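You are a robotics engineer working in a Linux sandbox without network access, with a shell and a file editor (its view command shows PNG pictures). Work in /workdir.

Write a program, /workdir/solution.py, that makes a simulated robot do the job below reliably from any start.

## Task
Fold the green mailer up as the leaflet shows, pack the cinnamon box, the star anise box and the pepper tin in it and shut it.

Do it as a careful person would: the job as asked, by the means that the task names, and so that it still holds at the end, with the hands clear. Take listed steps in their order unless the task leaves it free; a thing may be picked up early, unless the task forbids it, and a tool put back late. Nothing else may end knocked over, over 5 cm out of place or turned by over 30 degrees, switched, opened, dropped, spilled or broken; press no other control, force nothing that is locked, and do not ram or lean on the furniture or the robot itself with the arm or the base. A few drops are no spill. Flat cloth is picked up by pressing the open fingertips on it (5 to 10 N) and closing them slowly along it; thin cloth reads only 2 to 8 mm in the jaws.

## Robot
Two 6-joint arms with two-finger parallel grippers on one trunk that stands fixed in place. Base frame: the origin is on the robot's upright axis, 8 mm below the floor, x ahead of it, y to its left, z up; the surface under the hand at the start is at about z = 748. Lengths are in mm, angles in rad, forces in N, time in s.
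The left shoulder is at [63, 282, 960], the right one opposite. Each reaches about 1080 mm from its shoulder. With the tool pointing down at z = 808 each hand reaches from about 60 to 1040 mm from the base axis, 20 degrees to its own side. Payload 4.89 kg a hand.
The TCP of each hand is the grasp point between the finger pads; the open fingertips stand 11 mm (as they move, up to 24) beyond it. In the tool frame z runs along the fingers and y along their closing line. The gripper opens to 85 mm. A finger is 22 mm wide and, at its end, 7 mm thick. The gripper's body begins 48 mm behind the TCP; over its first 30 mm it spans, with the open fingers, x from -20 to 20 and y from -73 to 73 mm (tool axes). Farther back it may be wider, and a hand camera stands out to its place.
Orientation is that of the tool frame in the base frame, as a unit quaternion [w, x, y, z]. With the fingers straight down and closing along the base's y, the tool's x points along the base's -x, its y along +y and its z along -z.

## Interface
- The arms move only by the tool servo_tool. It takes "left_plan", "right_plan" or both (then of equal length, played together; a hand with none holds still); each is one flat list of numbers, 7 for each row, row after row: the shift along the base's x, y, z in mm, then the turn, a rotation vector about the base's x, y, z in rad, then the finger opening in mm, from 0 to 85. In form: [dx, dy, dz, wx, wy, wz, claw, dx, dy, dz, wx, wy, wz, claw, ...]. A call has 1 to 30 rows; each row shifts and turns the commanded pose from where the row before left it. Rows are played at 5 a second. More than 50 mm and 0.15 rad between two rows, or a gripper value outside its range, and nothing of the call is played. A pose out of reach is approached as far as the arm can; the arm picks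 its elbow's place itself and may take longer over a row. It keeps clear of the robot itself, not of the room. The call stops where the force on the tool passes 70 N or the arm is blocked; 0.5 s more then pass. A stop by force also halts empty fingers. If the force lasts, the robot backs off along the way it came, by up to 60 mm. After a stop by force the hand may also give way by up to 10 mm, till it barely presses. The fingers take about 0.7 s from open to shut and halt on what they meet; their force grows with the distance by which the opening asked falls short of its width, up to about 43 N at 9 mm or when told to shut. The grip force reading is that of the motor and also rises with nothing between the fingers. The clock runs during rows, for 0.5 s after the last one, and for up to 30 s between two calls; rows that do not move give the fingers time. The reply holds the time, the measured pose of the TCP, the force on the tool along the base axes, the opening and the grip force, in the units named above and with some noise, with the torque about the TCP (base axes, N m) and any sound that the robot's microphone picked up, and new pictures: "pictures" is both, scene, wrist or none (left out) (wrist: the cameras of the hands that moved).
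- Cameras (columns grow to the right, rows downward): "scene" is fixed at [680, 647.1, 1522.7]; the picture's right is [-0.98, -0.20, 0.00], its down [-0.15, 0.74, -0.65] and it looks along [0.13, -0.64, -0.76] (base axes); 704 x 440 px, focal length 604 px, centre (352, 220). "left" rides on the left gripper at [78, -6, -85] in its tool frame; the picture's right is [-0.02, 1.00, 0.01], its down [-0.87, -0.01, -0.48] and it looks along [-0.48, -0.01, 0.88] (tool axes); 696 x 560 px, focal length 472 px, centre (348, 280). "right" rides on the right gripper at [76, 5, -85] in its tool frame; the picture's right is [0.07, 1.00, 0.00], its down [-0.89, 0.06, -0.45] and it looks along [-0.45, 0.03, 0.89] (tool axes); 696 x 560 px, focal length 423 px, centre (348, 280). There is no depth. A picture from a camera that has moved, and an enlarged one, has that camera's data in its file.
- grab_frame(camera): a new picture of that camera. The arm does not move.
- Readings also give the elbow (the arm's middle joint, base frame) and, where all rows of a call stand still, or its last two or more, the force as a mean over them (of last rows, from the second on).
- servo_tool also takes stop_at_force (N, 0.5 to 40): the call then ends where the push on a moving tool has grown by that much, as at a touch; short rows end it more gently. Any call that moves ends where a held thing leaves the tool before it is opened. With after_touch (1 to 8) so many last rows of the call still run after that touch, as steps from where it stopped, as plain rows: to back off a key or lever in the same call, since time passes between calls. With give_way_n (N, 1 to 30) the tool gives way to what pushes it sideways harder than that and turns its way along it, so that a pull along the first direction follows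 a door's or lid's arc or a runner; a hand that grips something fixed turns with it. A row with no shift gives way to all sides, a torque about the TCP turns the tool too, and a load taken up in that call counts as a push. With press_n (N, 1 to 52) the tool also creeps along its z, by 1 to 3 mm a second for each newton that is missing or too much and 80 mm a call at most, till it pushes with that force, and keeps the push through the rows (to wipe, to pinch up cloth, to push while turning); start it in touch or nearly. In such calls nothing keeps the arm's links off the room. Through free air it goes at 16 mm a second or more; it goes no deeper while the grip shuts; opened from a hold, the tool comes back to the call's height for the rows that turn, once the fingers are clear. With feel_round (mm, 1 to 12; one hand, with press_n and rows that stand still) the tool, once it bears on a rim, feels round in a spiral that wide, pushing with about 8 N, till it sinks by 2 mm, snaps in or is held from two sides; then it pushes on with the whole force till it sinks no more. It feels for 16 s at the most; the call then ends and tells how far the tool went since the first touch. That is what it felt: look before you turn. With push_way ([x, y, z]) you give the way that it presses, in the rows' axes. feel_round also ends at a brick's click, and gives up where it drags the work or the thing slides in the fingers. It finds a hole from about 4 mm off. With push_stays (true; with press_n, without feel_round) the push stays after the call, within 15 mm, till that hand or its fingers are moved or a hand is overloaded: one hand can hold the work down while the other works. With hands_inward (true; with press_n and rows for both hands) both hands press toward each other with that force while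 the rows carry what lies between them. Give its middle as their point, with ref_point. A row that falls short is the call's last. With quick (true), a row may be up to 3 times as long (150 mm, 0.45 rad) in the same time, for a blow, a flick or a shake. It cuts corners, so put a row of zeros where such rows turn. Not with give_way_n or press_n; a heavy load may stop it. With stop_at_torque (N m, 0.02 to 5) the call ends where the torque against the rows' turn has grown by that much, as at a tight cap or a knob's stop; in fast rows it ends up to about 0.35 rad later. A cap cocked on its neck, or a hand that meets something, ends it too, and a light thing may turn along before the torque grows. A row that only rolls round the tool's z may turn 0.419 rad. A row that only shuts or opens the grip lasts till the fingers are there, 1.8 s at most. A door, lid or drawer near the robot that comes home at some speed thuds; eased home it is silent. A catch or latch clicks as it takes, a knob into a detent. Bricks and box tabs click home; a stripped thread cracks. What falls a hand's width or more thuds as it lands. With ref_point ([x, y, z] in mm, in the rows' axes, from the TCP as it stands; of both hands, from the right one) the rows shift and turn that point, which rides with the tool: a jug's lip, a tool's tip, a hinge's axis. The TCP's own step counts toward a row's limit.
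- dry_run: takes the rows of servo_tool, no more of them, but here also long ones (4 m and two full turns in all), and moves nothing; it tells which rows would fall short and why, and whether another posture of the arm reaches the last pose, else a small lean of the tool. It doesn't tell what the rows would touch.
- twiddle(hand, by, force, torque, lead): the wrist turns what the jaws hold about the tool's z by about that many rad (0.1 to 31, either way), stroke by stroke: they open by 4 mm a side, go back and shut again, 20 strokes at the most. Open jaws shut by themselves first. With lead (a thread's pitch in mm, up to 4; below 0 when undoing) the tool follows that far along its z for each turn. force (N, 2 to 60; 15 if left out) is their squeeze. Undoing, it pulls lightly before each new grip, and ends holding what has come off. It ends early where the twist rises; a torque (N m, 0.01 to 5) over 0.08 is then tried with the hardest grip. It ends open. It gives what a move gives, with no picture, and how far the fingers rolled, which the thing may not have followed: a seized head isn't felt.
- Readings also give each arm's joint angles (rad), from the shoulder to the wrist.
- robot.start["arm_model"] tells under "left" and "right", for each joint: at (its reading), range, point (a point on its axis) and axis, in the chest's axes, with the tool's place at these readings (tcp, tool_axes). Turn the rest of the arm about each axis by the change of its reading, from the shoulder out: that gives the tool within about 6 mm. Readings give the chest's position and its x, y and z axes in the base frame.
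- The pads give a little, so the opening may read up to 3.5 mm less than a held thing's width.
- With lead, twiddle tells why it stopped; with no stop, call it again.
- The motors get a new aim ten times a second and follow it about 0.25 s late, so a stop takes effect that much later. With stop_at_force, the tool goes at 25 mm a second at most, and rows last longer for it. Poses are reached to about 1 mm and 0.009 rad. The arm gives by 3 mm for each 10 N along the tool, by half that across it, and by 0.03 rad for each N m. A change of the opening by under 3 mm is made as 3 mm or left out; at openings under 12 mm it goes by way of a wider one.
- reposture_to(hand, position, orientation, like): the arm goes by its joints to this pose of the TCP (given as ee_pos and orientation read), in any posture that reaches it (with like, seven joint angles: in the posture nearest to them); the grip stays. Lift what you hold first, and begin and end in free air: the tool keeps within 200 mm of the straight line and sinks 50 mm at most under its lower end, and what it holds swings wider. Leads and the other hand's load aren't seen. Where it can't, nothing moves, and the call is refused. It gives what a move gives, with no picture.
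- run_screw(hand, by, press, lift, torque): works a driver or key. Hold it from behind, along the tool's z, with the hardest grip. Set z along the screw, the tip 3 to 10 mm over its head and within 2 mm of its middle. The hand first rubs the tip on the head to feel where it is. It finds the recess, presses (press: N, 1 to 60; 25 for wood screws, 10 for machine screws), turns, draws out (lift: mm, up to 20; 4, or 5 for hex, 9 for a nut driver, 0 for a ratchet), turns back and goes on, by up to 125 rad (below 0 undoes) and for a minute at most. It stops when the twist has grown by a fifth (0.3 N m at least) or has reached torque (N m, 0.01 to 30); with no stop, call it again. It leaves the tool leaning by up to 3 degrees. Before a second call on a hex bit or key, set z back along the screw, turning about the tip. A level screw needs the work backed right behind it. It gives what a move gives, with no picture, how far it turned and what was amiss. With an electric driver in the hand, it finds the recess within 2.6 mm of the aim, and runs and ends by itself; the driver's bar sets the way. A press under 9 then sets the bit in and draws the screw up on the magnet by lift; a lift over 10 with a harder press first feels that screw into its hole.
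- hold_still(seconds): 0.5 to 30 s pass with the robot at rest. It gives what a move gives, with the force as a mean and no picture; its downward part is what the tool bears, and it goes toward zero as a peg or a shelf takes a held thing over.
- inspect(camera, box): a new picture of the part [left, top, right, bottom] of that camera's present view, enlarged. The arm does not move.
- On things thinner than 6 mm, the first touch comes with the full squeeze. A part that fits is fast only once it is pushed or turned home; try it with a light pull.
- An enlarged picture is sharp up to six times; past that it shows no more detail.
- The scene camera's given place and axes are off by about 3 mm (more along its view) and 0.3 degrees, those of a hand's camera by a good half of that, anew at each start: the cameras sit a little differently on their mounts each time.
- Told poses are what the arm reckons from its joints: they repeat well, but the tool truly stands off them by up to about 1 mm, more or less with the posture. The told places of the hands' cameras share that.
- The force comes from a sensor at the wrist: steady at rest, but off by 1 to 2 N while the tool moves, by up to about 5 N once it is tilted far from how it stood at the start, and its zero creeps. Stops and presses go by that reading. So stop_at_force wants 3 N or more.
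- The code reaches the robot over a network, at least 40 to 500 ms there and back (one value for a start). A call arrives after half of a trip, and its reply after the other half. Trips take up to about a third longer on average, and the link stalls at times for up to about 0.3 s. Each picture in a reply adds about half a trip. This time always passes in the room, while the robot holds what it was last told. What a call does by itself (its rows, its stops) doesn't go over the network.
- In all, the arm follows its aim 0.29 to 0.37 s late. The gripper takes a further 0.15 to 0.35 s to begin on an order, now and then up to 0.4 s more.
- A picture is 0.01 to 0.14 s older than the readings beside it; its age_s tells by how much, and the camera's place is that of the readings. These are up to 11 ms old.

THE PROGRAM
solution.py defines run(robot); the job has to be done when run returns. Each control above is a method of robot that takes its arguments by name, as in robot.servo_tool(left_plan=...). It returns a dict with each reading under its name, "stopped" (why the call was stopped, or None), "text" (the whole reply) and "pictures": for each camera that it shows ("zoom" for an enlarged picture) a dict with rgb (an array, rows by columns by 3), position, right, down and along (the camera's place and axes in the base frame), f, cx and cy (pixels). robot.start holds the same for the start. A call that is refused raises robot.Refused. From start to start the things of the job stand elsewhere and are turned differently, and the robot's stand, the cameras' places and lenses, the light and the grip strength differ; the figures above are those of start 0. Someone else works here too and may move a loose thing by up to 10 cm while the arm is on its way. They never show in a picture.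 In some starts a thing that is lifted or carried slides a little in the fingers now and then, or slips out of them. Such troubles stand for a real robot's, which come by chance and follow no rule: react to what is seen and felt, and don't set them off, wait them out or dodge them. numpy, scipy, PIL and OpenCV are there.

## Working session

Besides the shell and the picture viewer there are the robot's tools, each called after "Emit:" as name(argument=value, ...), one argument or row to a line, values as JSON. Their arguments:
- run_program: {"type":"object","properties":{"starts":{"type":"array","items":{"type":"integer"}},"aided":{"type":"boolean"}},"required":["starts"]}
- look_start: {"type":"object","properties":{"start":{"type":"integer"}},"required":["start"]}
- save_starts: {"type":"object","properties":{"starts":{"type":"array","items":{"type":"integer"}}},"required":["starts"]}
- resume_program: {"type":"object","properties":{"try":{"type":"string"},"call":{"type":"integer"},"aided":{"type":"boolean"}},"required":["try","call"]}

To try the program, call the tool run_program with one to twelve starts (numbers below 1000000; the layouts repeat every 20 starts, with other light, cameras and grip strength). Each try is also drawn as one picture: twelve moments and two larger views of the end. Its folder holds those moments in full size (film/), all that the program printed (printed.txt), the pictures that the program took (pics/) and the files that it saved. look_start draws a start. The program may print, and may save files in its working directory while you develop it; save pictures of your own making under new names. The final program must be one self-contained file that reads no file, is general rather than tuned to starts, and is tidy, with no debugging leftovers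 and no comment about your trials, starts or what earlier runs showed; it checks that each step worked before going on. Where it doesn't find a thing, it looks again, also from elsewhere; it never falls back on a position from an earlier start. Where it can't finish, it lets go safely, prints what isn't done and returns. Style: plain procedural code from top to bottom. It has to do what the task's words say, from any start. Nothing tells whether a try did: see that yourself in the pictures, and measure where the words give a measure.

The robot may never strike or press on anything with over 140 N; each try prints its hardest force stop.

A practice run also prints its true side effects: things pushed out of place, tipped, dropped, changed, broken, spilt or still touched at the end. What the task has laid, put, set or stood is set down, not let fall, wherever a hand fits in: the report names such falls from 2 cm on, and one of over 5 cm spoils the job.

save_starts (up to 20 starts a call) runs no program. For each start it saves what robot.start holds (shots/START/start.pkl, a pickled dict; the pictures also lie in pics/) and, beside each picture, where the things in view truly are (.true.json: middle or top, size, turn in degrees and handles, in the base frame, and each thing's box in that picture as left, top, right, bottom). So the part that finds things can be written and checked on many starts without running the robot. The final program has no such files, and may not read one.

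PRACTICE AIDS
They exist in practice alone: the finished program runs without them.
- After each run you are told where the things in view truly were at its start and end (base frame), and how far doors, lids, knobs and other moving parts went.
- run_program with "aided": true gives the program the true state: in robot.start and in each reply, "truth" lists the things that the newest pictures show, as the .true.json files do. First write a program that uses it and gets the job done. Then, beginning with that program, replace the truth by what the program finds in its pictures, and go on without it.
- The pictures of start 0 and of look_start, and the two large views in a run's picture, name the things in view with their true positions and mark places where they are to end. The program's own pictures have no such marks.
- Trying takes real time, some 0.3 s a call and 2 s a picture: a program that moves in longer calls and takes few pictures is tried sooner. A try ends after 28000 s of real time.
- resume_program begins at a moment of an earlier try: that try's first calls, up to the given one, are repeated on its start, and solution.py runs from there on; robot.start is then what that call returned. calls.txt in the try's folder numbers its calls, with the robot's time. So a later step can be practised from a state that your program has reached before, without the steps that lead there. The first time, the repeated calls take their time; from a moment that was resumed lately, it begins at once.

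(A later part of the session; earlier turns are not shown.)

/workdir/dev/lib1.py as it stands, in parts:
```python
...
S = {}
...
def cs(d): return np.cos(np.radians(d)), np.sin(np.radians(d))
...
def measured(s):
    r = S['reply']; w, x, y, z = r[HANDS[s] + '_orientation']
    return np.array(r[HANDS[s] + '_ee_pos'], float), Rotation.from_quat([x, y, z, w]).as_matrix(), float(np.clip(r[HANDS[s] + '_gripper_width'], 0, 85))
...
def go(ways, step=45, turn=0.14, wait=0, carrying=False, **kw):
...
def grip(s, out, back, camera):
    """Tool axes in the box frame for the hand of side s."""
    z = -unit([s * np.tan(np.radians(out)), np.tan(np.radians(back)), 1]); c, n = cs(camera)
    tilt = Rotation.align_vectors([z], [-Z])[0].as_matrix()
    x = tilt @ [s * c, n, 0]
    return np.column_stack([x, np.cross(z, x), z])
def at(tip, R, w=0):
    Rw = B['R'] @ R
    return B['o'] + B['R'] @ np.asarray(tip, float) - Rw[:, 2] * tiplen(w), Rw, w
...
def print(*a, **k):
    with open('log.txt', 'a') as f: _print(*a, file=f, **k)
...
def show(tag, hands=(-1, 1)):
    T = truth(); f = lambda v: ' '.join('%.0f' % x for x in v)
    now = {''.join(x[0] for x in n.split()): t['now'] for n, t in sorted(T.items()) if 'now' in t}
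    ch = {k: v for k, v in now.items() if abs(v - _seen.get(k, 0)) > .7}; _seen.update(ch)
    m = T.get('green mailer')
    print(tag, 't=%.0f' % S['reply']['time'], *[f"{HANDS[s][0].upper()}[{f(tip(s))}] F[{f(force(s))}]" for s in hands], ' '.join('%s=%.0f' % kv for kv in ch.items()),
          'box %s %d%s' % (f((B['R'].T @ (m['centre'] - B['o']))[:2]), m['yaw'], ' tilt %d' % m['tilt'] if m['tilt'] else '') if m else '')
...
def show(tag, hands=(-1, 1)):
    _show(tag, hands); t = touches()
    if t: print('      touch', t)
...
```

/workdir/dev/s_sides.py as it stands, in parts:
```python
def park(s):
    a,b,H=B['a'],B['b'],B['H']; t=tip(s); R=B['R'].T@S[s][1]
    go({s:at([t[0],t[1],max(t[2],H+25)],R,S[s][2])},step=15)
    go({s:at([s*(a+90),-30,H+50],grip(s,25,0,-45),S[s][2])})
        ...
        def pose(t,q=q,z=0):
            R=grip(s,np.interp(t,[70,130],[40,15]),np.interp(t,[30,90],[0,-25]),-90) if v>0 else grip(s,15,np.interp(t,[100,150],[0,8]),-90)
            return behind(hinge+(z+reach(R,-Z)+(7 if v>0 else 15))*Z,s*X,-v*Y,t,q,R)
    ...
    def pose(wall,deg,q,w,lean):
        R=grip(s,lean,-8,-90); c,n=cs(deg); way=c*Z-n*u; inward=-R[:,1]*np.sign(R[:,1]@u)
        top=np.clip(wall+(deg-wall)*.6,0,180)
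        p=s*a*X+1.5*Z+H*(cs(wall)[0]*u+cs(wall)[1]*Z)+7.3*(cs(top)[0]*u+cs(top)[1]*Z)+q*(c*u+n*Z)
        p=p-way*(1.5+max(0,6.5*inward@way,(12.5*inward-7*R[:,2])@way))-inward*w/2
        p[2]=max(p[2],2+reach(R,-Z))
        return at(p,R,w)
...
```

```bash
cd /workdir && ls && ls dev && cat dev/lib1.py
```

```text
dev
pics
runs
shots
solution.py
start0
e1.py
e10.py
e2.py
e3.py
e4.py
e5.py
e6.py
e7.py
e8.py
e9.py
kin.py
l.png
last.sh
lib0.py
lib1.py
m0.png
m1.png
mont.py
rect.py
s_sides.py
s_walls.py
truth.py
v.png
import re
import numpy as np
from scipy.spatial.transform import Rotation
X, Y, Z = np.eye(3)
HANDS = {1: 'right', -1: 'left'}
S = {}
B = {}

def unit(v): return np.asarray(v, float) / np.linalg.norm(v)
def rot(axis, deg): return Rotation.from_rotvec(unit(axis) * np.radians(deg)).as_matrix()
def cs(d): return np.cos(np.radians(d)), np.sin(np.radians(d))
def tiplen(w): return np.sqrt(57.5 ** 2 - (w / 2 - 5.5) ** 2) - 33
def measured(s):
    r = S['reply']; w, x, y, z = r[HANDS[s] + '_orientation']
    return np.array(r[HANDS[s] + '_ee_pos'], float), Rotation.from_quat([x, y, z, w]).as_matrix(), float(np.clip(r[HANDS[s] + '_gripper_width'], 0, 85))
def force(s): return B['R'].T @ S['reply'][HANDS[s] + '_ft_force']
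def init(robot):
    S['robot'] = robot; S['reply'] = robot.start
    for s in HANDS:
        p, R, w = measured(s); S[s] = (p, R, w if w > 3 else 0.)
def go(ways, step=45, turn=0.14, wait=0, carrying=False, **kw):
    ways = {s: w if isinstance(w, list) else [w] for s, w in ways.items()}
    rows, last = [], {s: S[s] for s in ways}
    between = lambda p, q: np.r_[q[0] - p[0], Rotation.from_matrix(q[1] @ p[1].T).as_rotvec()]
    for i in range(max(map(len, ways.values()))):
        goal = {s: w[min(i, len(w) - 1)] for s, w in ways.items()}
        move = {s: between(last[s], goal[s]) for s in ways}
        n = 1 + int(max(max(np.linalg.norm(m[:3]) / step, np.linalg.norm(m[3:]) / turn) for m in move.values()))
        rows += [(i, {s: [*(move[s] / n), goal[s][2]] for s in ways})] * n
        gapcheck({**S, **last}, goal, move, n)
        last = goal
    rows += [(i, {s: [0] * 6 + [last[s][2]] for s in ways})] * wait
    for k in range(0, len(rows), 30):
        r = S['reply'] = S['robot'].servo_tool(**{HANDS[s] + '_plan': [float(v) for _, row in rows[k:k + 30] for v in row[s]] for s in ways}, **kw)
        snd = [l for l in r['text'].split('\n') if 'sound' in l or 'heard' in l or 'short' in l]
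        if snd: print('   SOUND', snd)
        if r['stopped'] or 'out of reach' in r['text']:
            print('   STOPPED', (r['stopped'] or '')[:90])
            for s in ways: S[s] = measured(s)[:2] + (last[s][2],)
            if 'left the tool' in (r['stopped'] or '') and not carrying:
                i = rows[min(k + int(re.search(r'row (\d+)', r['stopped']).group(1)), len(rows)) - 1][0]
                return go({s: w[min(i, len(w) - 1):] for s, w in ways.items()}, step, turn, wait, **kw)
            return False
    S.update(last)
    return True
def grip(s, out, back, camera):
    """Tool axes in the box frame for the hand of side s."""
    z = -unit([s * np.tan(np.radians(out)), np.tan(np.radians(back)), 1]); c, n = cs(camera)
    tilt = Rotation.align_vectors([z], [-Z])[0].as_matrix()
    x = tilt @ [s * c, n, 0]
    return np.column_stack([x, np.cross(z, x), z])
def at(tip, R, w=0):
    Rw = B['R'] @ R
    return B['o'] + B['R'] @ np.asarray(tip, float) - Rw[:, 2] * tiplen(w), Rw, w
def tip(s):
    p, R, w = measured(s); return B['R'].T @ (p + R[:, 2] * tiplen(w) - B['o'])
TIP = np.array([[x * i, y * j, z] for x, y, z in ((11, 6.5, 0), (6.5, 12.5, -7)) for i in (1, -1) for j in (1, -1)])
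def reach(R, n): return (TIP @ (R.T @ n)).max()
def shifted(s, d): return S[s][0] + B['R'] @ np.asarray(d, float), S[s][1], S[s][2]
def press(s, x, y, R, newton, w=0, z=3):
    go({s: at([x, y, z + 6 + reach(R, -Z)], R, w)}, wait=2); f0 = force(s); d = 12
    for _ in range(5):
        go({s: shifted(s, -d * Z)}, step=2, wait=2); f = (force(s) - f0)[2]
        if f > newton - 3: break
        d = min(10, (newton - f) / 2.8)
    show('press %.0f' % f, [s])
def behind(hinge, u, v, deg, radius, R, w=0):
    c, n = cs(deg); way = c * v - n * u
    p = hinge + radius * (c * u + n * v) - way * (1.5 + reach(R, way))
    p[2] = max(p[2], 1.5 + reach(R, -Z))
    return at(p, R, w)
def prise(s, hinge, u, length, R, newton, deg=65):
    def edge(t, q):
        c, n = cs(t); return at(hinge + (q * c + 1.5 * n + 11) * u + (q * n - 1.5 * c) * Z - 3 * Z, R)
    go({s: at(hinge + (length + 17) * u + 6 * Z, R)}, wait=2); f0 = force(s)
    go({s: edge(0, length + 6)}, step=2); d = 4; e = 0
    for _ in range(6):
        go({s: edge(0, length - d), -s: shifted(-s, (d - e) * u * .8)}, step=2, wait=2); e = d
        f = (force(s) - f0) @ u
        if f > newton - 2: break
        d += min(4, (newton - f) / 3.5)
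    show('in %.1f' % d)
    go({s: [edge(t, length - d + 3 * cs(t)[1]) for t in np.linspace(0, deg, 9)[1:]]}, step=4, wait=2); show('prised')
    go({s: [edge(deg, length + 8), edge(deg - 10, length + 18)], -s: shifted(-s, -d * u * .8)}, step=6, wait=2); show('  rel', [])

def rest(seconds): S['reply'] = S['robot'].hold_still(seconds=seconds)
# ---- development only
np.set_printoptions(precision=1, suppress=True, linewidth=200)
_print = print
def print(*a, **k):
    with open('log.txt', 'a') as f: _print(*a, file=f, **k)
def truth(): return {t['name'].replace('green mailer ', ''): t for t in S['reply'].get('truth', [])}
_seen = {}
def show(tag, hands=(-1, 1)):
    T = truth(); f = lambda v: ' '.join('%.0f' % x for x in v)
    now = {''.join(x[0] for x in n.split()): t['now'] for n, t in sorted(T.items()) if 'now' in t}
    ch = {k: v for k, v in now.items() if abs(v - _seen.get(k, 0)) > .7}; _seen.update(ch)
    m = T.get('green mailer')
    print(tag, 't=%.0f' % S['reply']['time'], *[f"{HANDS[s][0].upper()}[{f(tip(s))}] F[{f(force(s))}]" for s in hands], ' '.join('%s=%.0f' % kv for kv in ch.items()),
          'box %s %d%s' % (f((B['R'].T @ (m['centre'] - B['o']))[:2]), m['yaw'], ' tilt %d' % m['tilt'] if m['tilt'] else '') if m else '')
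def boxfromtruth():
    T = truth(); m = T['green mailer']; c = np.array(m['centre']); Hs = []
    for s in ('left', 'right'):
        if s + ' inner wall' in T: Hs.append(np.linalg.norm(T[s + ' inner wall']['pivot'] - c) - 7.3)
        if s + ' wall top' in T: Hs.append(np.linalg.norm(T[s + ' wall top']['pivot'] - c))
    a = m['size'][0] / 2 + .2
    B.update(o=np.array([c[0], c[1], m['foot_top_z'][0] - .3]), R=rot(Z, m['yaw']), a=a, b=m['size'][1] / 2 + .1, H=np.mean(Hs) - a)
    print('box', B['o'], m['yaw'], B['a'], B['b'], round(B['H'], 1), len(T))
def retrack():
    m = truth()['green mailer']; B['o'][:2] = m['centre'][:2]; B['R'] = rot(Z, m['yaw'])
def hand_boxes(w):
    T = tiplen(w); o = w / 2; L = []
    for s in (1, -1):
        def add(n, x, y0, y1, z0, z1): L.append((n, [-x, min(s * y0, s * y1), z0], [x, max(s * y0, s * y1), z1]))
        add('pad', 11, o, o + 6.5, T - 37, T); add('back', 8, o + 6, o + 12.5, T - 43, T - 6); add('knuckle', 14, o + 2, o + 29, T - 56, T - 42)
        top = 60 + 4 * w / 85
        for k in range(4):
            z1 = T - 56 + (-72 - (T - 56)) * k / 4; z0 = T - 56 + (-72 - (T - 56)) * (k + 1) / 4
            add('link', 20, max(2, o + 2 - (o - 5) * (k + 1) / 3), max(o + 29 + (top - o - 29) * min(1, (k + 1.6) / 4), o + 29 + (top - o - 29) * k / 4), z0, z1)
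    L += [('palm', [-20, -43, -103], [20, 43, -65]), ('palm', [-15, -22, -70], [15, 22, -48]), ('drv', [-13, -50 - 18 * w / 85, -78 - 17 * w / 85], [13, 50 + 18 * w / 85, -65]), ('body', [-38, -24, -280], [38, 24, -102]), ('body', [-24, -38, -280], [24, 38, -102]), ('box', [-55, -18, -121], [-29, 18, -83]), ('cam', [64, -20, -118], [102, 20, -83]), ('stalk', [38, -9, -130], [70, 9, -104])]
    return L
_pts = {}
def hand_pts(w):
    k = round(w)
    if k not in _pts:
        ps = []
        for n, lo, hi in hand_boxes(k):
            P = np.stack(np.meshgrid(*[np.linspace(l, u, max(2, int((u - l) / 12) + 2)) for l, u in zip(lo, hi)]), -1).reshape(-1, 3); ps.append(P[((P == lo) | (P == hi)).any(1)])
        _pts[k] = np.vstack(ps)
    return _pts[k]
def dist_to_hand(P, pose, skip=()):
    Q = (P - pose[0]) @ pose[1]; best = (1e9, '')
    for n, l, u in hand_boxes(pose[2]):
        if n in skip: continue
        d = np.maximum(np.array(l) - Q, Q - np.array(u)); best = min(best, ((np.linalg.norm(np.maximum(d, 0), axis=1) + np.minimum(d.max(1), 0)).min(), n))
    return best
def gapcheck(S, goal, move, n):
    best = (1e9, '')
    for f in np.linspace(0, 1, min(n, 6) + 1)[1:]:
        p = {s: (S[s][0] + f * move[s][:3], Rotation.from_rotvec(f * move[s][3:]).as_matrix() @ S[s][1], goal[s][2]) if s in goal else S[s] for s in HANDS}
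        best = min(best, dist_to_hand(hand_pts(p[1][2]) @ p[1][1].T + p[1][0], p[-1]))
    if best[0] < 12: print('   HANDS GAP %.0f %s' % best)
def panels(a, b, H):
    L = 2 * b - 3.5; W = H - 9.5; e = a - 3.6; l = a - 11; t = a - 16.5; y1 = b + H; y2 = y1 + L; T = H - 6
    P = {'base': (None, 0, 0, [(-a, -b), (a, -b), (a, b), (-a, b)]),
         'fw': ('base', (0, -b), -Y, [(-e, -b), (e, -b), (e, -y1), (-e, -y1)]), 'bw': ('base', (0, b), Y, [(-e, b), (e, b), (e, y1), (-e, y1)]),
         'l': ('bw', (0, y1), Y, [(-l, y1), (l, y1), (l, y2), (-l, y2)]), 'tf': ('l', (0, y2), Y, [(-t, y2), (t, y2), (t, y2 + T - 20), (t - 20, y2 + T), (20 - t, y2 + T), (-t, y2 + T - 20)])}
    for s, k in ((1, 'r'), (-1, 'l')):
        m = lambda pts, v=1: [(s * x, v * y) for x, y in pts]
        ear = [(e, b + 2), (e + b - 5, b + 2), (e + b - 5, y1 - 17), (e + 24, y1 - 3.5), (e, y1 - 2)]
        P[k + 'fe'] = ('fw', (s * e, 0), s * X, m(ear, -1)); P[k + 'be'] = ('bw', (s * e, 0), s * X, m(ear))
        P[k + 'lw'] = ('l', (s * l, 0), s * X, m([(l, y1), (l + 8, y1 + 15), (l + 20, y1 + 28), (l + W, y1 + W), (l + W, y2 - 23), (l, y2 - 6)]))
        P[k + 'ow'] = ('base', (s * a, 0), s * X, m([(a, -b - 1.3), (a + H, -b - 1.3), (a + H, b + 1.3), (a, b + 1.3)]))
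        P[k + 'wt'] = (k + 'ow', (s * (a + H), 0), s * X, m([(a + H, 2.7 - b), (a + H + 7.3, 2.7 - b), (a + H + 7.3, b - 2.7), (a + H, b - 2.7)]))
        P[k + 'iw'] = (k + 'wt', (s * (a + H + 7.3), 0), s * X, m([(a + H + 7.3, 2.7 - b), (a + 2 * H + 5.2, 6 - b), (a + 2 * H + 5.2, b - 6), (a + H + 7.3, b - 2.7)]))
    return P
def folded(ang, fill=True):
    import cv2
    out = {}; T = {}
    for n, (par, h, u, poly) in panels(B['a'], B['b'], B['H']).items():
        R, t = np.eye(3), np.zeros(3)
        if par:
            Q = rot(np.cross(u, Z), ang.get(n, 0)); h = np.array([*h, 0.]); R, t = T[par][0] @ Q, T[par][1] + T[par][0] @ (h - Q @ h)
        T[n] = R, t; poly = np.array(poly, float); pts = poly
        if fill:
            pts = [np.linspace(p, q, int(np.linalg.norm(p - q) / 3) + 2) for p, q in zip(poly, np.roll(poly, 1, 0))]
            lo = poly.min(0); M = np.zeros((60, 60), np.uint8); cv2.fillPoly(M, [np.int32((poly - lo) / 5)], 1); M = cv2.erode(M, np.ones((3, 3)), borderValue=0)
            pts = np.vstack(pts + [np.argwhere(M)[:, ::-1] * 5 + lo])
        out[n] = np.c_[pts, np.zeros(len(pts))] @ R.T + t + 1.5 * Z
    return out
def touches():
    m = truth().get('green mailer'); res = []
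    if not m or m['tilt'] > 2 or 'a' not in B: return ''
    o = np.array([*m['centre'][:2], B['o'][2]])
    for n, P in folded(_seen).items():
        for s in HANDS:
            d, part = dist_to_hand(P @ rot(Z, m['yaw']).T + o, measured(s), ('pad', 'back'))
            if d < 3: res.append('%s:%s-%s(%.0f)' % (HANDS[s][0], part, n, d - 1.5))
    return ' '.join(res)
_show = show
def show(tag, hands=(-1, 1)):
    _show(tag, hands); t = touches()
    if t: print('      touch', t)
def devlook():
    B.update(o=np.zeros(3), R=rot(Z, -90)); c = np.array(truth()['green mailer']['centre']); D = B['R'] @ grip(1, 0, -20, -90)
    go({1: (c + [40, -110, 300], D, 85), -1: (c + [40, 110, 300], D, 85)}, pictures='both'); boxfromtruth()
def resumed(z, a, b, H, w=(0, 0)):
    m = truth()['green mailer']; B.update(o=np.array([0, 0, z]), a=a, b=b, H=H); retrack()
    for s, v in zip((-1, 1), w): S[s] = S[s][:2] + (v,)
    show('resumed %d' % len(truth()))
```

```bash
cd /workdir && cat dev/s_walls.py dev/s_sides.py dev/e9.py dev/e10.py && cat dev/last.sh
```

```text
def walls():
    a,b,H=B['a'],B['b'],B['H']
    RH=grip(-1,40,0,0); RV=grip(1,0,0,-90); hinge=np.array([25,-b,1.5])
    go({-1:at([15,10,70],RH),1:at([25,-b-H-17,70],RV)})
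    press(-1,20,10,RH,50)
    prise(1,hinge,-Y,H,RV,32,60)
    RP=grip(1,15,0,0); RH=grip(-1,40,5,0); yh=b+H-18
    go({-1:shifted(-1,35*Z)},step=8); retrack()
    go({-1:at([-45,yh,25],RH),1:at([35,-b-H+15,H+30],RP,60)})
    press(-1,-45,yh,RH,40)
    go({1:[at([35,-b-H+20,12],RP,60),at([35,-b-H+35,14],RP,60),at([35,-b,H-27],RP,60)]},step=10); show('at wall')
    go({1:at([35,-b,H-27],RP,0)},wait=4); show('pinched')
    def lift(t): c,n=cs(t); return at([35,b-2*b*c,H-27+2*b*n],RP,0)
    go({1:[lift(t) for t in range(10,61,10)]},step=10); show('lifted'); rest(4)
    go({1:[lift(t) for t in (50,40,32)]},step=10); show('lowered')
    RS=grip(-1,30,0,0); xs=-a-H-25; RA=grip(-1,30,-5,-90)
    go({-1:shifted(-1,30*Z)},step=10)
    go({-1:[at([-70,yh,140],RH),at([-70,0,140],RA)]})
    go({1:[lift(t) for t in (20,10,0)],-1:[at([-60,0,z],RA) for z in (110,80,40)]},step=15); show('down',[])
    press(-1,-55,0,RA,35)
    go({1:at([35,-b,H-27],RP,60)},wait=4)
    R=grip(1,50,0,-90); hinge=np.array([a+H-43,b,1.5]); q=H+62
    go({1:[at([35,-b-10,H+30],RP,60),at([a+80,0,110],R,0),behind(hinge+40*X,Y,Z,15,q,R)]})
    arc=lambda ts:[behind(hinge,Y,Z,t,q,R) for t in ts]
    go({1:arc([15,30,45,60])},step=12); show('back60')
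    go({1:arc([75,90])},step=12); show('back90'); rest(5)
    go({1:arc([75,60,40])},step=20); show('  rel',[])
    go({-1:shifted(-1,30*Z)},step=10); go({-1:[at([xs,0,30],RA),at([xs,0,25],RS,66)]})
    press(-1,xs,0,RS,45,66)
    go({1:arc(range(55,161,15))},step=12); show('back145'); rest(15)
    go({1:arc(range(135,59,-15))},step=20,wait=2); show('  rel',[])
    R2=grip(1,20,-15,-90); h2=np.array([25,-b,1.5])
    go({1:[behind(hinge+50*X,Y,Z,60,q,R),at([a+70,-b-H,100],R),behind(h2,-Y,Z,50,H+40,R2),behind(h2,-Y,Z,25,H+20,R2)]})
    arc=lambda ts:[behind(h2,-Y,Z,t,H-14,R2) for t in ts]
    go({1:[behind(h2,-Y,Z,35,H-4,R2)]+arc(range(45,151,15))},step=7,wait=2); show('front150'); rest(15)
    go({1:arc(range(135,59,-15))+[behind(h2,-Y,Z,60,H+30,R2)]},step=12,wait=2); show('  rel',[])
def park(s):
    a,b,H=B['a'],B['b'],B['H']; t=tip(s); R=B['R'].T@S[s][1]
    go({s:at([t[0],t[1],max(t[2],H+25)],R,S[s][2])},step=15)
    go({s:at([s*(a+90),-30,H+50],grip(s,25,0,-45),S[s][2])})
def hold_front(s):
    a,b,H=B['a'],B['b'],B['H']; R=grip(s,35,0,0)
    go({s:[at([s*50,-b-3,H+30],R,50),at([s*28,-b-3,H-20],R,50)]},step=30,wait=1)
    go({s:at([s*28,-b,H-20],R,0)},wait=4); f0=force(s)
    go({s:shifted(s,-13*Z)},step=2,wait=1); show('hold',[s])
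def let_go(s):
    go({s:shifted(s,12*Z)},step=4); go({s:S[s][:2]+(40,)},wait=3); park(s)
def ears(s):
    a,b,H=B['a'],B['b'],B['H']; q=b-20
    for v in (1,-1):
        hinge=np.array([s*(a-3.6),v*b,0])
        def pose(t,q=q,z=0):
            R=grip(s,np.interp(t,[70,130],[40,15]),np.interp(t,[30,90],[0,-25]),-90) if v>0 else grip(s,15,np.interp(t,[100,150],[0,8]),-90)
            return behind(hinge+(z+reach(R,-Z)+(7 if v>0 else 15))*Z,s*X,-v*Y,t,q,R)
        go({s:[pose(10*v,b+45,60),pose(-15,b+40,10),pose(-25,q)]})
        go({s:[pose(t) for t in range(-10,91,20)]},step=8); show('ear90',[s])
        go({s:[pose(t) for t in (110,130,150,165,182+8*v)]},step=8,wait=5); show('ear176',[s])
        go({s:[pose(t) for t in (150,125,100,75)]+[pose(70,q,H+10)]},step=15); show('  rel',[])
def side(s):
    a,b,H=B['a'],B['b'],B['H']; u=s*X; RV=grip(s,0,0,0); y=-25
    go({s:at([s*(a+2*H+22),y,H+10],RV)})
    prise(s,np.array([s*(a+H+7.3),y,1.5]),u,H-2.1,RV,22,65)
    def pose(wall,deg,q,w,lean):
        R=grip(s,lean,-8,-90); c,n=cs(deg); way=c*Z-n*u; inward=-R[:,1]*np.sign(R[:,1]@u)
        top=np.clip(wall+(deg-wall)*.6,0,180)
        p=s*a*X+1.5*Z+H*(cs(wall)[0]*u+cs(wall)[1]*Z)+7.3*(cs(top)[0]*u+cs(top)[1]*Z)+q*(c*u+n*Z)
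        p=p-way*(1.5+max(0,6.5*inward@way,(12.5*inward-7*R[:,2])@way))-inward*w/2
        p[2]=max(p[2],2+reach(R,-Z))
        return at(p,R,w)
    go({s:[at([s*(a+2*H+25),y,55],RV),at([s*(a+2*H+25),0,30],grip(s,40,-8,-90)),pose(0,10,H+18,0,40)]}); show('low',[s])
    go({s:[pose(0,25,H-10,0,40),pose(2,42,28,0,40),pose(15,57,28,0,40),pose(30,72,28,0,35)]},step=6); show('w30',[s])
    go({s:[pose(t,t+42,28,(t-30)*.8,35-(t-30)*.5) for t in range(35,91,5)]},step=9); show('w90',[s])
    go({s:[pose(90,t,33,48,0) for t in (145,160,175)]},step=6); show('r175',[s])
    go({s:[pose(90,t,33,33*cs(t-180)[0]+10.3+g,0) for t,g in ((185,5),(200,3),(215,1),(230,1))]},step=5); show('r230',[s])
    go({s:[pose(90,t,q,q*cs(t-180)[0]+11,0) for t,q in ((240,35),(250,37))]},step=5); show('r250',[s])
    go({s:at([s*(a-3.6),0,H-36],grip(s,0,-8,-90),0)},step=4,wait=5); show('shut %.1f'%measured(s)[2])
    go({s:S[s][:2]+(35,)},wait=4); show('open',[])
    park(s)
def run(robot):
    init(robot); devlook(); walls(); park(1); park(-1)
    for s in (1,-1):
        hold_front(-s); ears(s); park(s); let_go(-s)
def run(robot):
    init(robot); resumed(729.7,89.2,53.6,60.1,(0,40))
    hold_front(-1); side(1); let_go(-1)
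cd /workdir; for d in $(ls -d runs/*|tail -${1:-1}); do echo $d; cat $d/log.txt; done
```

View /workdir/start0/pics/000_scene.png

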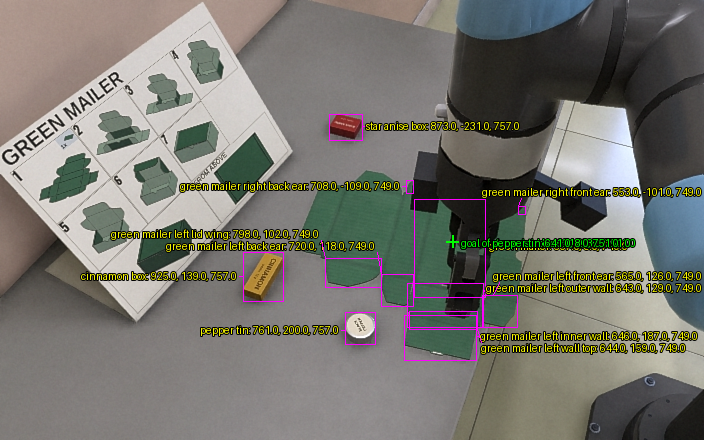

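```bash
cd /workdir && ls runs && sh dev/last.sh 2 && cat runs/024*/printed.txt | head -30; ls runs/024*
```

```text
002_start9
003_start4
004_start4
005_start4
006_start4
007_start4
008_start4
009_start4
010_start4
011_start4
012_start4
013_start14
013_start15
014_start14
015_start14
016_start15
016_start4
016_start9
017_start14
017_start4
018_start14
018_start4
019_start14
020_start14
021_start9
022_start9
023_start9
024_start9
runs/023_start9
box [584.   18.  729.7] -100.0 89.2 53.6 60.6 16
press 48 t=14 L[20 11 10] F[-1 -12 48]  box -0 1 -100
in 10.3 t=24 L[20 11 10] F[2 14 40] R[24 -124 1] F[0 -31 14]  box -0 1 -100
prised t=29 L[19 10 10] F[-1 13 41] R[25 -98 50] F[5 -19 19] fw=54 box -0 2 -100
  rel t=31 fw=25 box -0 2 -100
press 39 t=45 L[-45 97 10] F[0 -12 39]  box 0 0 -100
at wall t=49 L[-45 99 10] F[-0 -5 38] R[35 -57 35] F[0 -5 2] fw=55 box 1 2 -99
pinched t=50 L[-45 99 10] F[-0 -6 38] R[35 -52 35] F[-1 5 0] fw=88 box 1 2 -99
lifted t=54 L[-45 99 10] F[0 -6 38] R[34 -2 125] F[-5 -0 -6] bw=57 fw=33 low=2 row=1 box -1 26 -99 tilt 57
lowered t=61 L[-46 99 10] F[0 -6 38] R[34 -36 90] F[-1 5 -2] bw=31 fw=58 box 0 10 -99 tilt 31
down t=67 bw=26 fw=90 box 0 0 -100
press 33 t=73 L[-56 -14 9] F[-2 -2 36] lfe=-15 low=1 box 0 -1 -100
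      touch l:link-fw(-0) l:link-lfe(-2)
back60 t=83 L[-56 -13 9] F[-3 -1 35] R[108 126 101] F[0 1 -4] bw=57 lfe=-14 l=6 rlw=13 box 0 0 -99
      touch l:link-fw(0) l:link-lfe(-2)
back90 t=85 L[-56 -13 9] F[-2 -1 35] R[108 65 125] F[-0 2 -3] bw=86 rlw=8 box 1 0 -99
      touch l:link-fw(0) l:link-lfe(-2)
  rel t=93 bw=47 l=1 rlw=2 box 1 0 -99
      touch l:link-fw(0) r:knuckle-rlw(-1) l:link-lfe(-2)
press 43 t=104 L[-174 2 8] F[5 -7 44] bw=45 lfe=-3 box -1 -2 -100
      touch r:knuckle-rlw(1)
back145 t=109 L[-174 2 8] F[5 -7 44] R[108 -40 83] F[0 2 -1] lbe=-1 rbe=-1 rlw=11 row=0 box -1 -2 -100
  rel t=130 bw=79 rlw=2 box -1 -2 -100
front150 t=139 L[-176 3 8] F[4 -2 43] R[25 -18 34] F[1 -8 6] fw=142 lfe=-10 rfe=-9 box -2 4 -99
  rel t=159 fw=86 lfe=-5 rfe=-1 box -2 4 -99
   STOPPED stopped in row 4 (left hand): the held thing left the tool; the commanded pose is now the measured one
hold t=173 L[-28 -53 40] F[0 -5 34] bw=77 fw=90 box -1 -0 -100
ear90 t=179 R[95 20 15] F[1 0 -1] bw=79 rbe=84 box -3 1 -98
ear176 t=183 R[53 39 14] F[0 -1 -0] bw=67 rbe=158 box -3 2 -98
  rel t=186 rbe=85 box -3 2 -99
ear90 t=193 R[99 -21 17] F[1 -0 -0] rfe=82 box -3 2 -99
ear176 t=197 R[56 -37 20] F[5 8 -0] rfe=172 box -2 1 -100
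  rel t=200 rfe=94 box -2 1 -100
hold t=217 R[29 -53 40] F[-1 -5 31]  box -1 -0 -100
ear90 t=225 L[-96 20 14] F[-2 0 -1] bw=80 lbe=89 llw=-2 box -1 -0 -100
ear176 t=228 L[-53 40 13] F[-0 0 -1] bw=69 lbe=166 l=-0 box -1 -0 -100
  rel t=232 lbe=90 box -1 -0 -100
ear90 t=237 L[-98 -19 16] F[-1 -1 -0] lfe=90 box -1 -0 -100
ear176 t=241 L[-55 -36 18] F[-5 6 1] lfe=172 box -1 -0 -100
  rel t=244 lfe=94 box -1 -0 -100
runs/024_start9
resumed 16 t=256 L[-179 -29 110] F[-1 0 0] R[181 -31 111] F[-1 0 -1] lfe=94 llw=-2 rbe=85 rfe=94 rlw=1 box 0 0 -100
hold t=264 L[-29 -53 41] F[-1 -6 34] bw=69 fw=90 lbe=90 box -1 -0 -100
in 5.1 t=273 L[-29 -52 41] F[-13 -6 32] R[226 -25 1] F[21 0 12]  box 0 0 -100
prised t=278 L[-29 -52 41] F[-13 -6 33] R[192 -25 49] F[2 0 1] riw=52 row=1 rwt=13 box 0 0 -100
  rel t=280 riw=24 row=0 rwt=0 box 0 0 -100
low t=284 R[235 -1 8] F[-1 0 -1]  box 0 0 -100
w30 t=289 R[164 -0 61] F[1 0 -2] riw=36 row=30 rwt=7 box -0 1 -100
w90 t=292 R[95 -0 91] F[2 1 0] rbe=90 riw=38 row=90 rwt=8 box -0 1 -100
r175 t=294 R[74 -0 72] F[1 0 2] riw=73 rwt=16 box -0 1 -100
r230 t=297 R[75 -1 38] F[-0 0 2] rbe=90 riw=127 rwt=12 box -0 1 -100
r250 t=299 R[78 -0 30] F[-2 0 7] riw=124 rwt=31 box -0 1 -100
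shut 9.6 t=302 L[-29 -52 40] F[-0 -4 33] R[85 -0 25] F[-0 2 2] rfe=90 riw=125 rwt=54 box -0 1 -100
open t=305 riw=118 row=90 rwt=39 box -0 1 -100
calls.txt
film
film.png
log.txt
printed.txt
solution.py
```

View /workdir/dev/l.png

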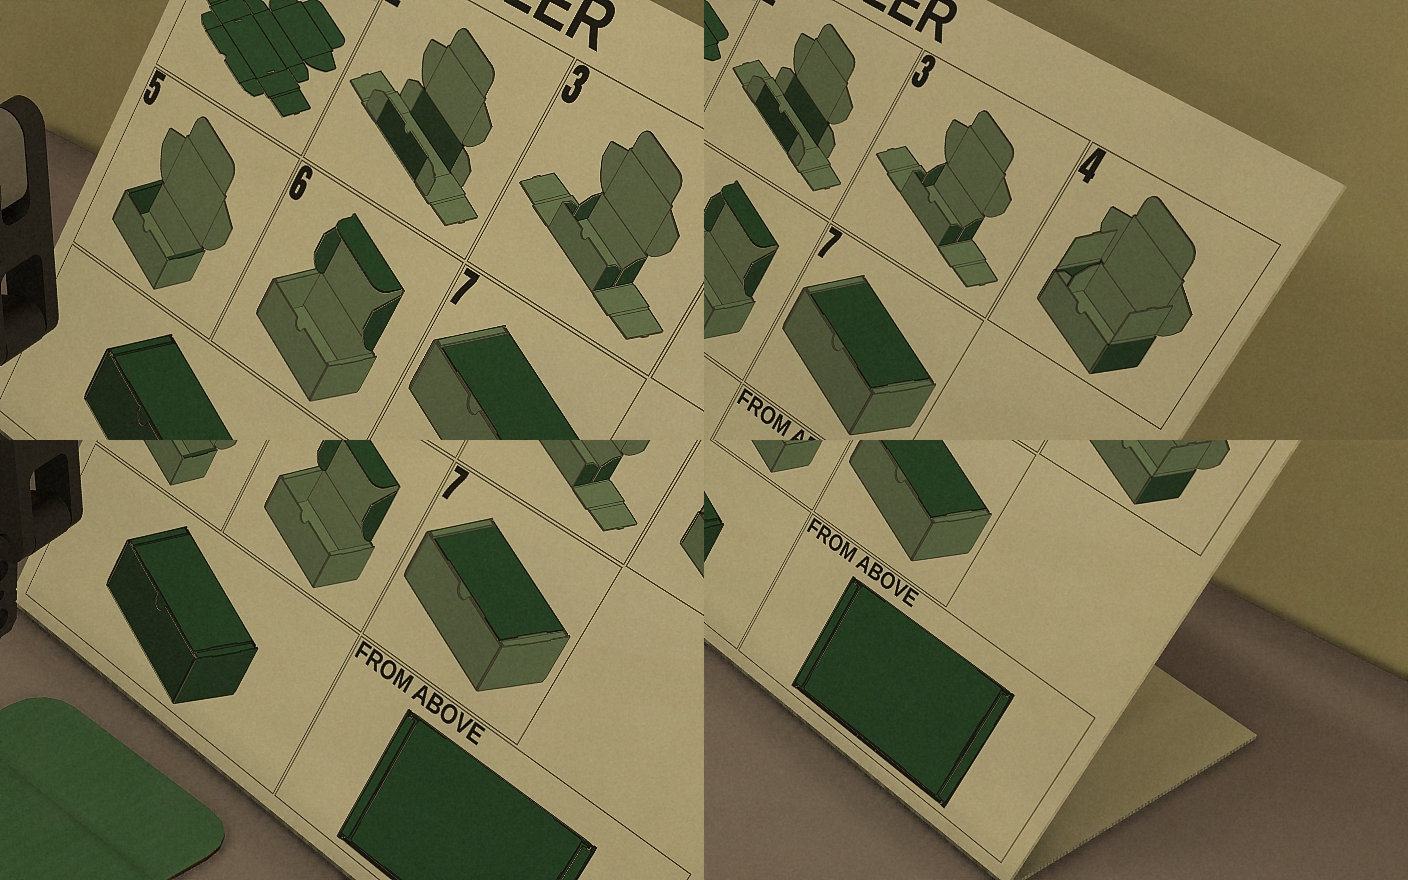

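```bash
cd /workdir && python3 - <<'E'
s=open('dev/s_sides.py').read()
i=s.index("    go({s:[pose(t,t+42,28,(t-30)*.8")
s=s[:i]+'''    go({s:[pose(t,t+42,28,0,35-(t-30)*.5) for t in range(35,91,5)]},step=9); show('w90',[s])
    R=grip(s,0,-8,-90)
    for x,z in ((-2,13.5),(-8,12),(-13,7.5),(-15,1)):
        go({s:at([s*(a+x+6.5),0,H+z+1.5],R)},step=4); show('wipe',[s])
    go({s:[at([s*(a-9-w/6),0,H+4+w/10],R,w) for w in (16,32,48)]},step=6,wait=2); show('spread',[s])
    go({s:[pose(90,t,33,33*cs(t-180)[0]+10.3+g,0) for t,g in ((185,5),(200,3),(215,1),(230,1))]},step=5); show('r230',[s])
    go({s:[pose(90,t,q,q*cs(t-180)[0]+11,0) for t,q in ((240,35),(250,37))]},step=5); show('r250',[s])
    go({s:at([s*(a-4.6),0,H-38],R,13)},step=4,wait=5); show('13 %.1f'%measured(s)[2]); print(S['reply']['text'][:900])
    go({s:at([s*(a-3.6),0,H-38],R,0)},step=4,wait=5); show('shut %.1f'%measured(s)[2]); print([k for k in S['reply']])
    go({s:S[s][:2]+(35,)},wait=4); show('open',[])
    park(s); show('parked',[])
'''
open('dev/s_sides.py','w').write(s)
E
cat dev/lib1.py dev/s_walls.py dev/s_sides.py dev/e10.py > solution.py
```

```text
(no output)
```

Emit:
resume_program(
  try="023_start9",
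  call=87,
  aided=true,
)

```text
start 9: the program ran to its end; ended at 329 s after 30 calls; force stops 0; side effects: none; picture: runs/025_start9/film.png
truly, at the start (base frame, mm): green mailer middle [584.0, 18.0, 732.0], turned -100.0 degrees; cinnamon box middle [738.0, 213.0, 739.0], turned 139.0 degrees; green mailer inside top [589.0, 18.0, 733.0], turned -100.0 degrees; star anise box middle [603.0, 369.0, 739.0], turned 61.0 degrees; pepper tin middle [618.0, -360.0, 739.0], turned 90.0 degrees; green mailer left inner wall middle [618.0, 202.0, 732.0], turned to -0.0 degrees (shut 90.0, open 0.0); green mailer left wall top middle [612.0, 170.0, 732.0], turned to -0.0 degrees (shut 90.0, open 0.0); green mailer left outer wall middle [606.0, 136.0, 732.0], turned to -0.0 degrees (shut 90.0, open 0.0); green mailer left front ear middle [523.0, 141.0, 732.0], turned to -0.0 degrees (shut 90.0, open 0.0); green mailer left back ear middle [685.0, 111.0, 732.0], turned to 0.0 degrees (shut 90.0, open 0.0); green mailer right inner wall middle [551.0, -165.0, 732.0], turned to -0.0 degrees (shut 90.0, open 0.0); green mailer right wall top middle [557.0, -133.0, 732.0], turned to -0.0 degrees (shut 90.0, open 0.0); green mailer right outer wall middle [563.0, -100.0, 732.0], turned to -0.0 degrees (shut 90.0, open 0.0); green mailer right front ear middle [484.0, -74.0, 732.0], turned to -0.0 degrees (shut 90.0, open 0.0); green mailer right back ear middle [646.0, -104.0, 732.0], turned to 0.0 degrees (shut 90.0, open 0.0); green mailer front wall middle [502.0, 33.0, 732.0], turned to 0.0 degrees (shut 90.0, open 0.0)
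truly, at the end (base frame, mm): green mailer middle [588.0, 19.0, 732.0], turned -100.0 degrees; cinnamon box middle [738.0, 213.0, 739.0], turned 139.0 degrees; green mailer inside top [592.0, 18.0, 733.0], turned -100.0 degrees; star anise box middle [603.0, 369.0, 739.0], turned 61.0 degrees; green mailer right wall top middle [565.0, -110.0, 781.0], turned to 31.2 degrees (shut 90.0, open 0.0); green mailer right inner wall middle [569.0, -86.0, 799.0], turned to 68.7 degrees (shut 90.0, open 0.0); green mailer right outer wall middle [569.0, -89.0, 754.0], turned to 48.2 degrees (shut 90.0, open 0.0); green mailer right front ear middle [539.0, -60.0, 763.0], turned to 90.0 degrees (shut 90.0, open 0.0); green mailer left inner wall middle [621.0, 202.0, 732.0], turned to 0.4 degrees (shut 90.0, open 0.0); green mailer left wall top middle [615.0, 170.0, 732.0], turned to -0.5 degrees (shut 90.0, open 0.0); green mailer left front ear middle [569.0, 108.0, 763.0], turned to 93.7 degrees (shut 90.0, open 0.0); green mailer right back ear middle [614.0, -76.0, 767.0], turned to 83.5 degrees (shut 90.0, open 0.0); green mailer right lid wing middle [664.0, -97.0, 837.0], turned to 1.4 degrees (shut 90.0, open 0.0); green mailer left lid wing middle [700.0, 100.0, 837.0], turned to -1.4 degrees (shut 90.0, open 0.0); green mailer left outer wall middle [609.0, 137.0, 732.0], turned to 0.3 degrees (shut 90.0, open 0.0); green mailer left back ear middle [645.0, 96.0, 767.0], turned to 89.7 degrees (shut 90.0, open 0.0)
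truly, parts that move: green mailer left inner wall turns from 90 (shut) to 0 (open) degrees: -0 at the start, -0 to 0.5 on the way, 0.4 at the end; green mailer left wall top turns from 90 (shut) to 0 (open) degrees: -0 at the start, -0.5 to -0 on the way, -0.5 at the end; green mailer left outer wall turns from 90 (shut) to 0 (open) degrees: -0 at the start, -0 to 0.5 on the way, 0.3 at the end; green mailer left front ear turns from 90 (shut) to 0 (open) degrees: -0 at the start, -0 to 93.8 on the way, 93.7 at the end; green mailer left back ear turns from 90 (shut) to 0 (open) degrees: 0 at the start, 0 to 89.7 on the way, 89.7 at the end; green mailer right inner wall turns from 90 (shut) to 0 (open) degrees: -0 at the start, -0 to 122.8 on the way, 68.7 at the end; green mailer right wall top turns from 90 (shut) to 0 (open) degrees: -0 at the start, -0 to 60.4 on the way, 31.2 at the end; green mailer right outer wall turns from 90 (shut) to 0 (open) degrees: -0 at the start, -0 to 91.1 on the way, 48.2 at the end
```

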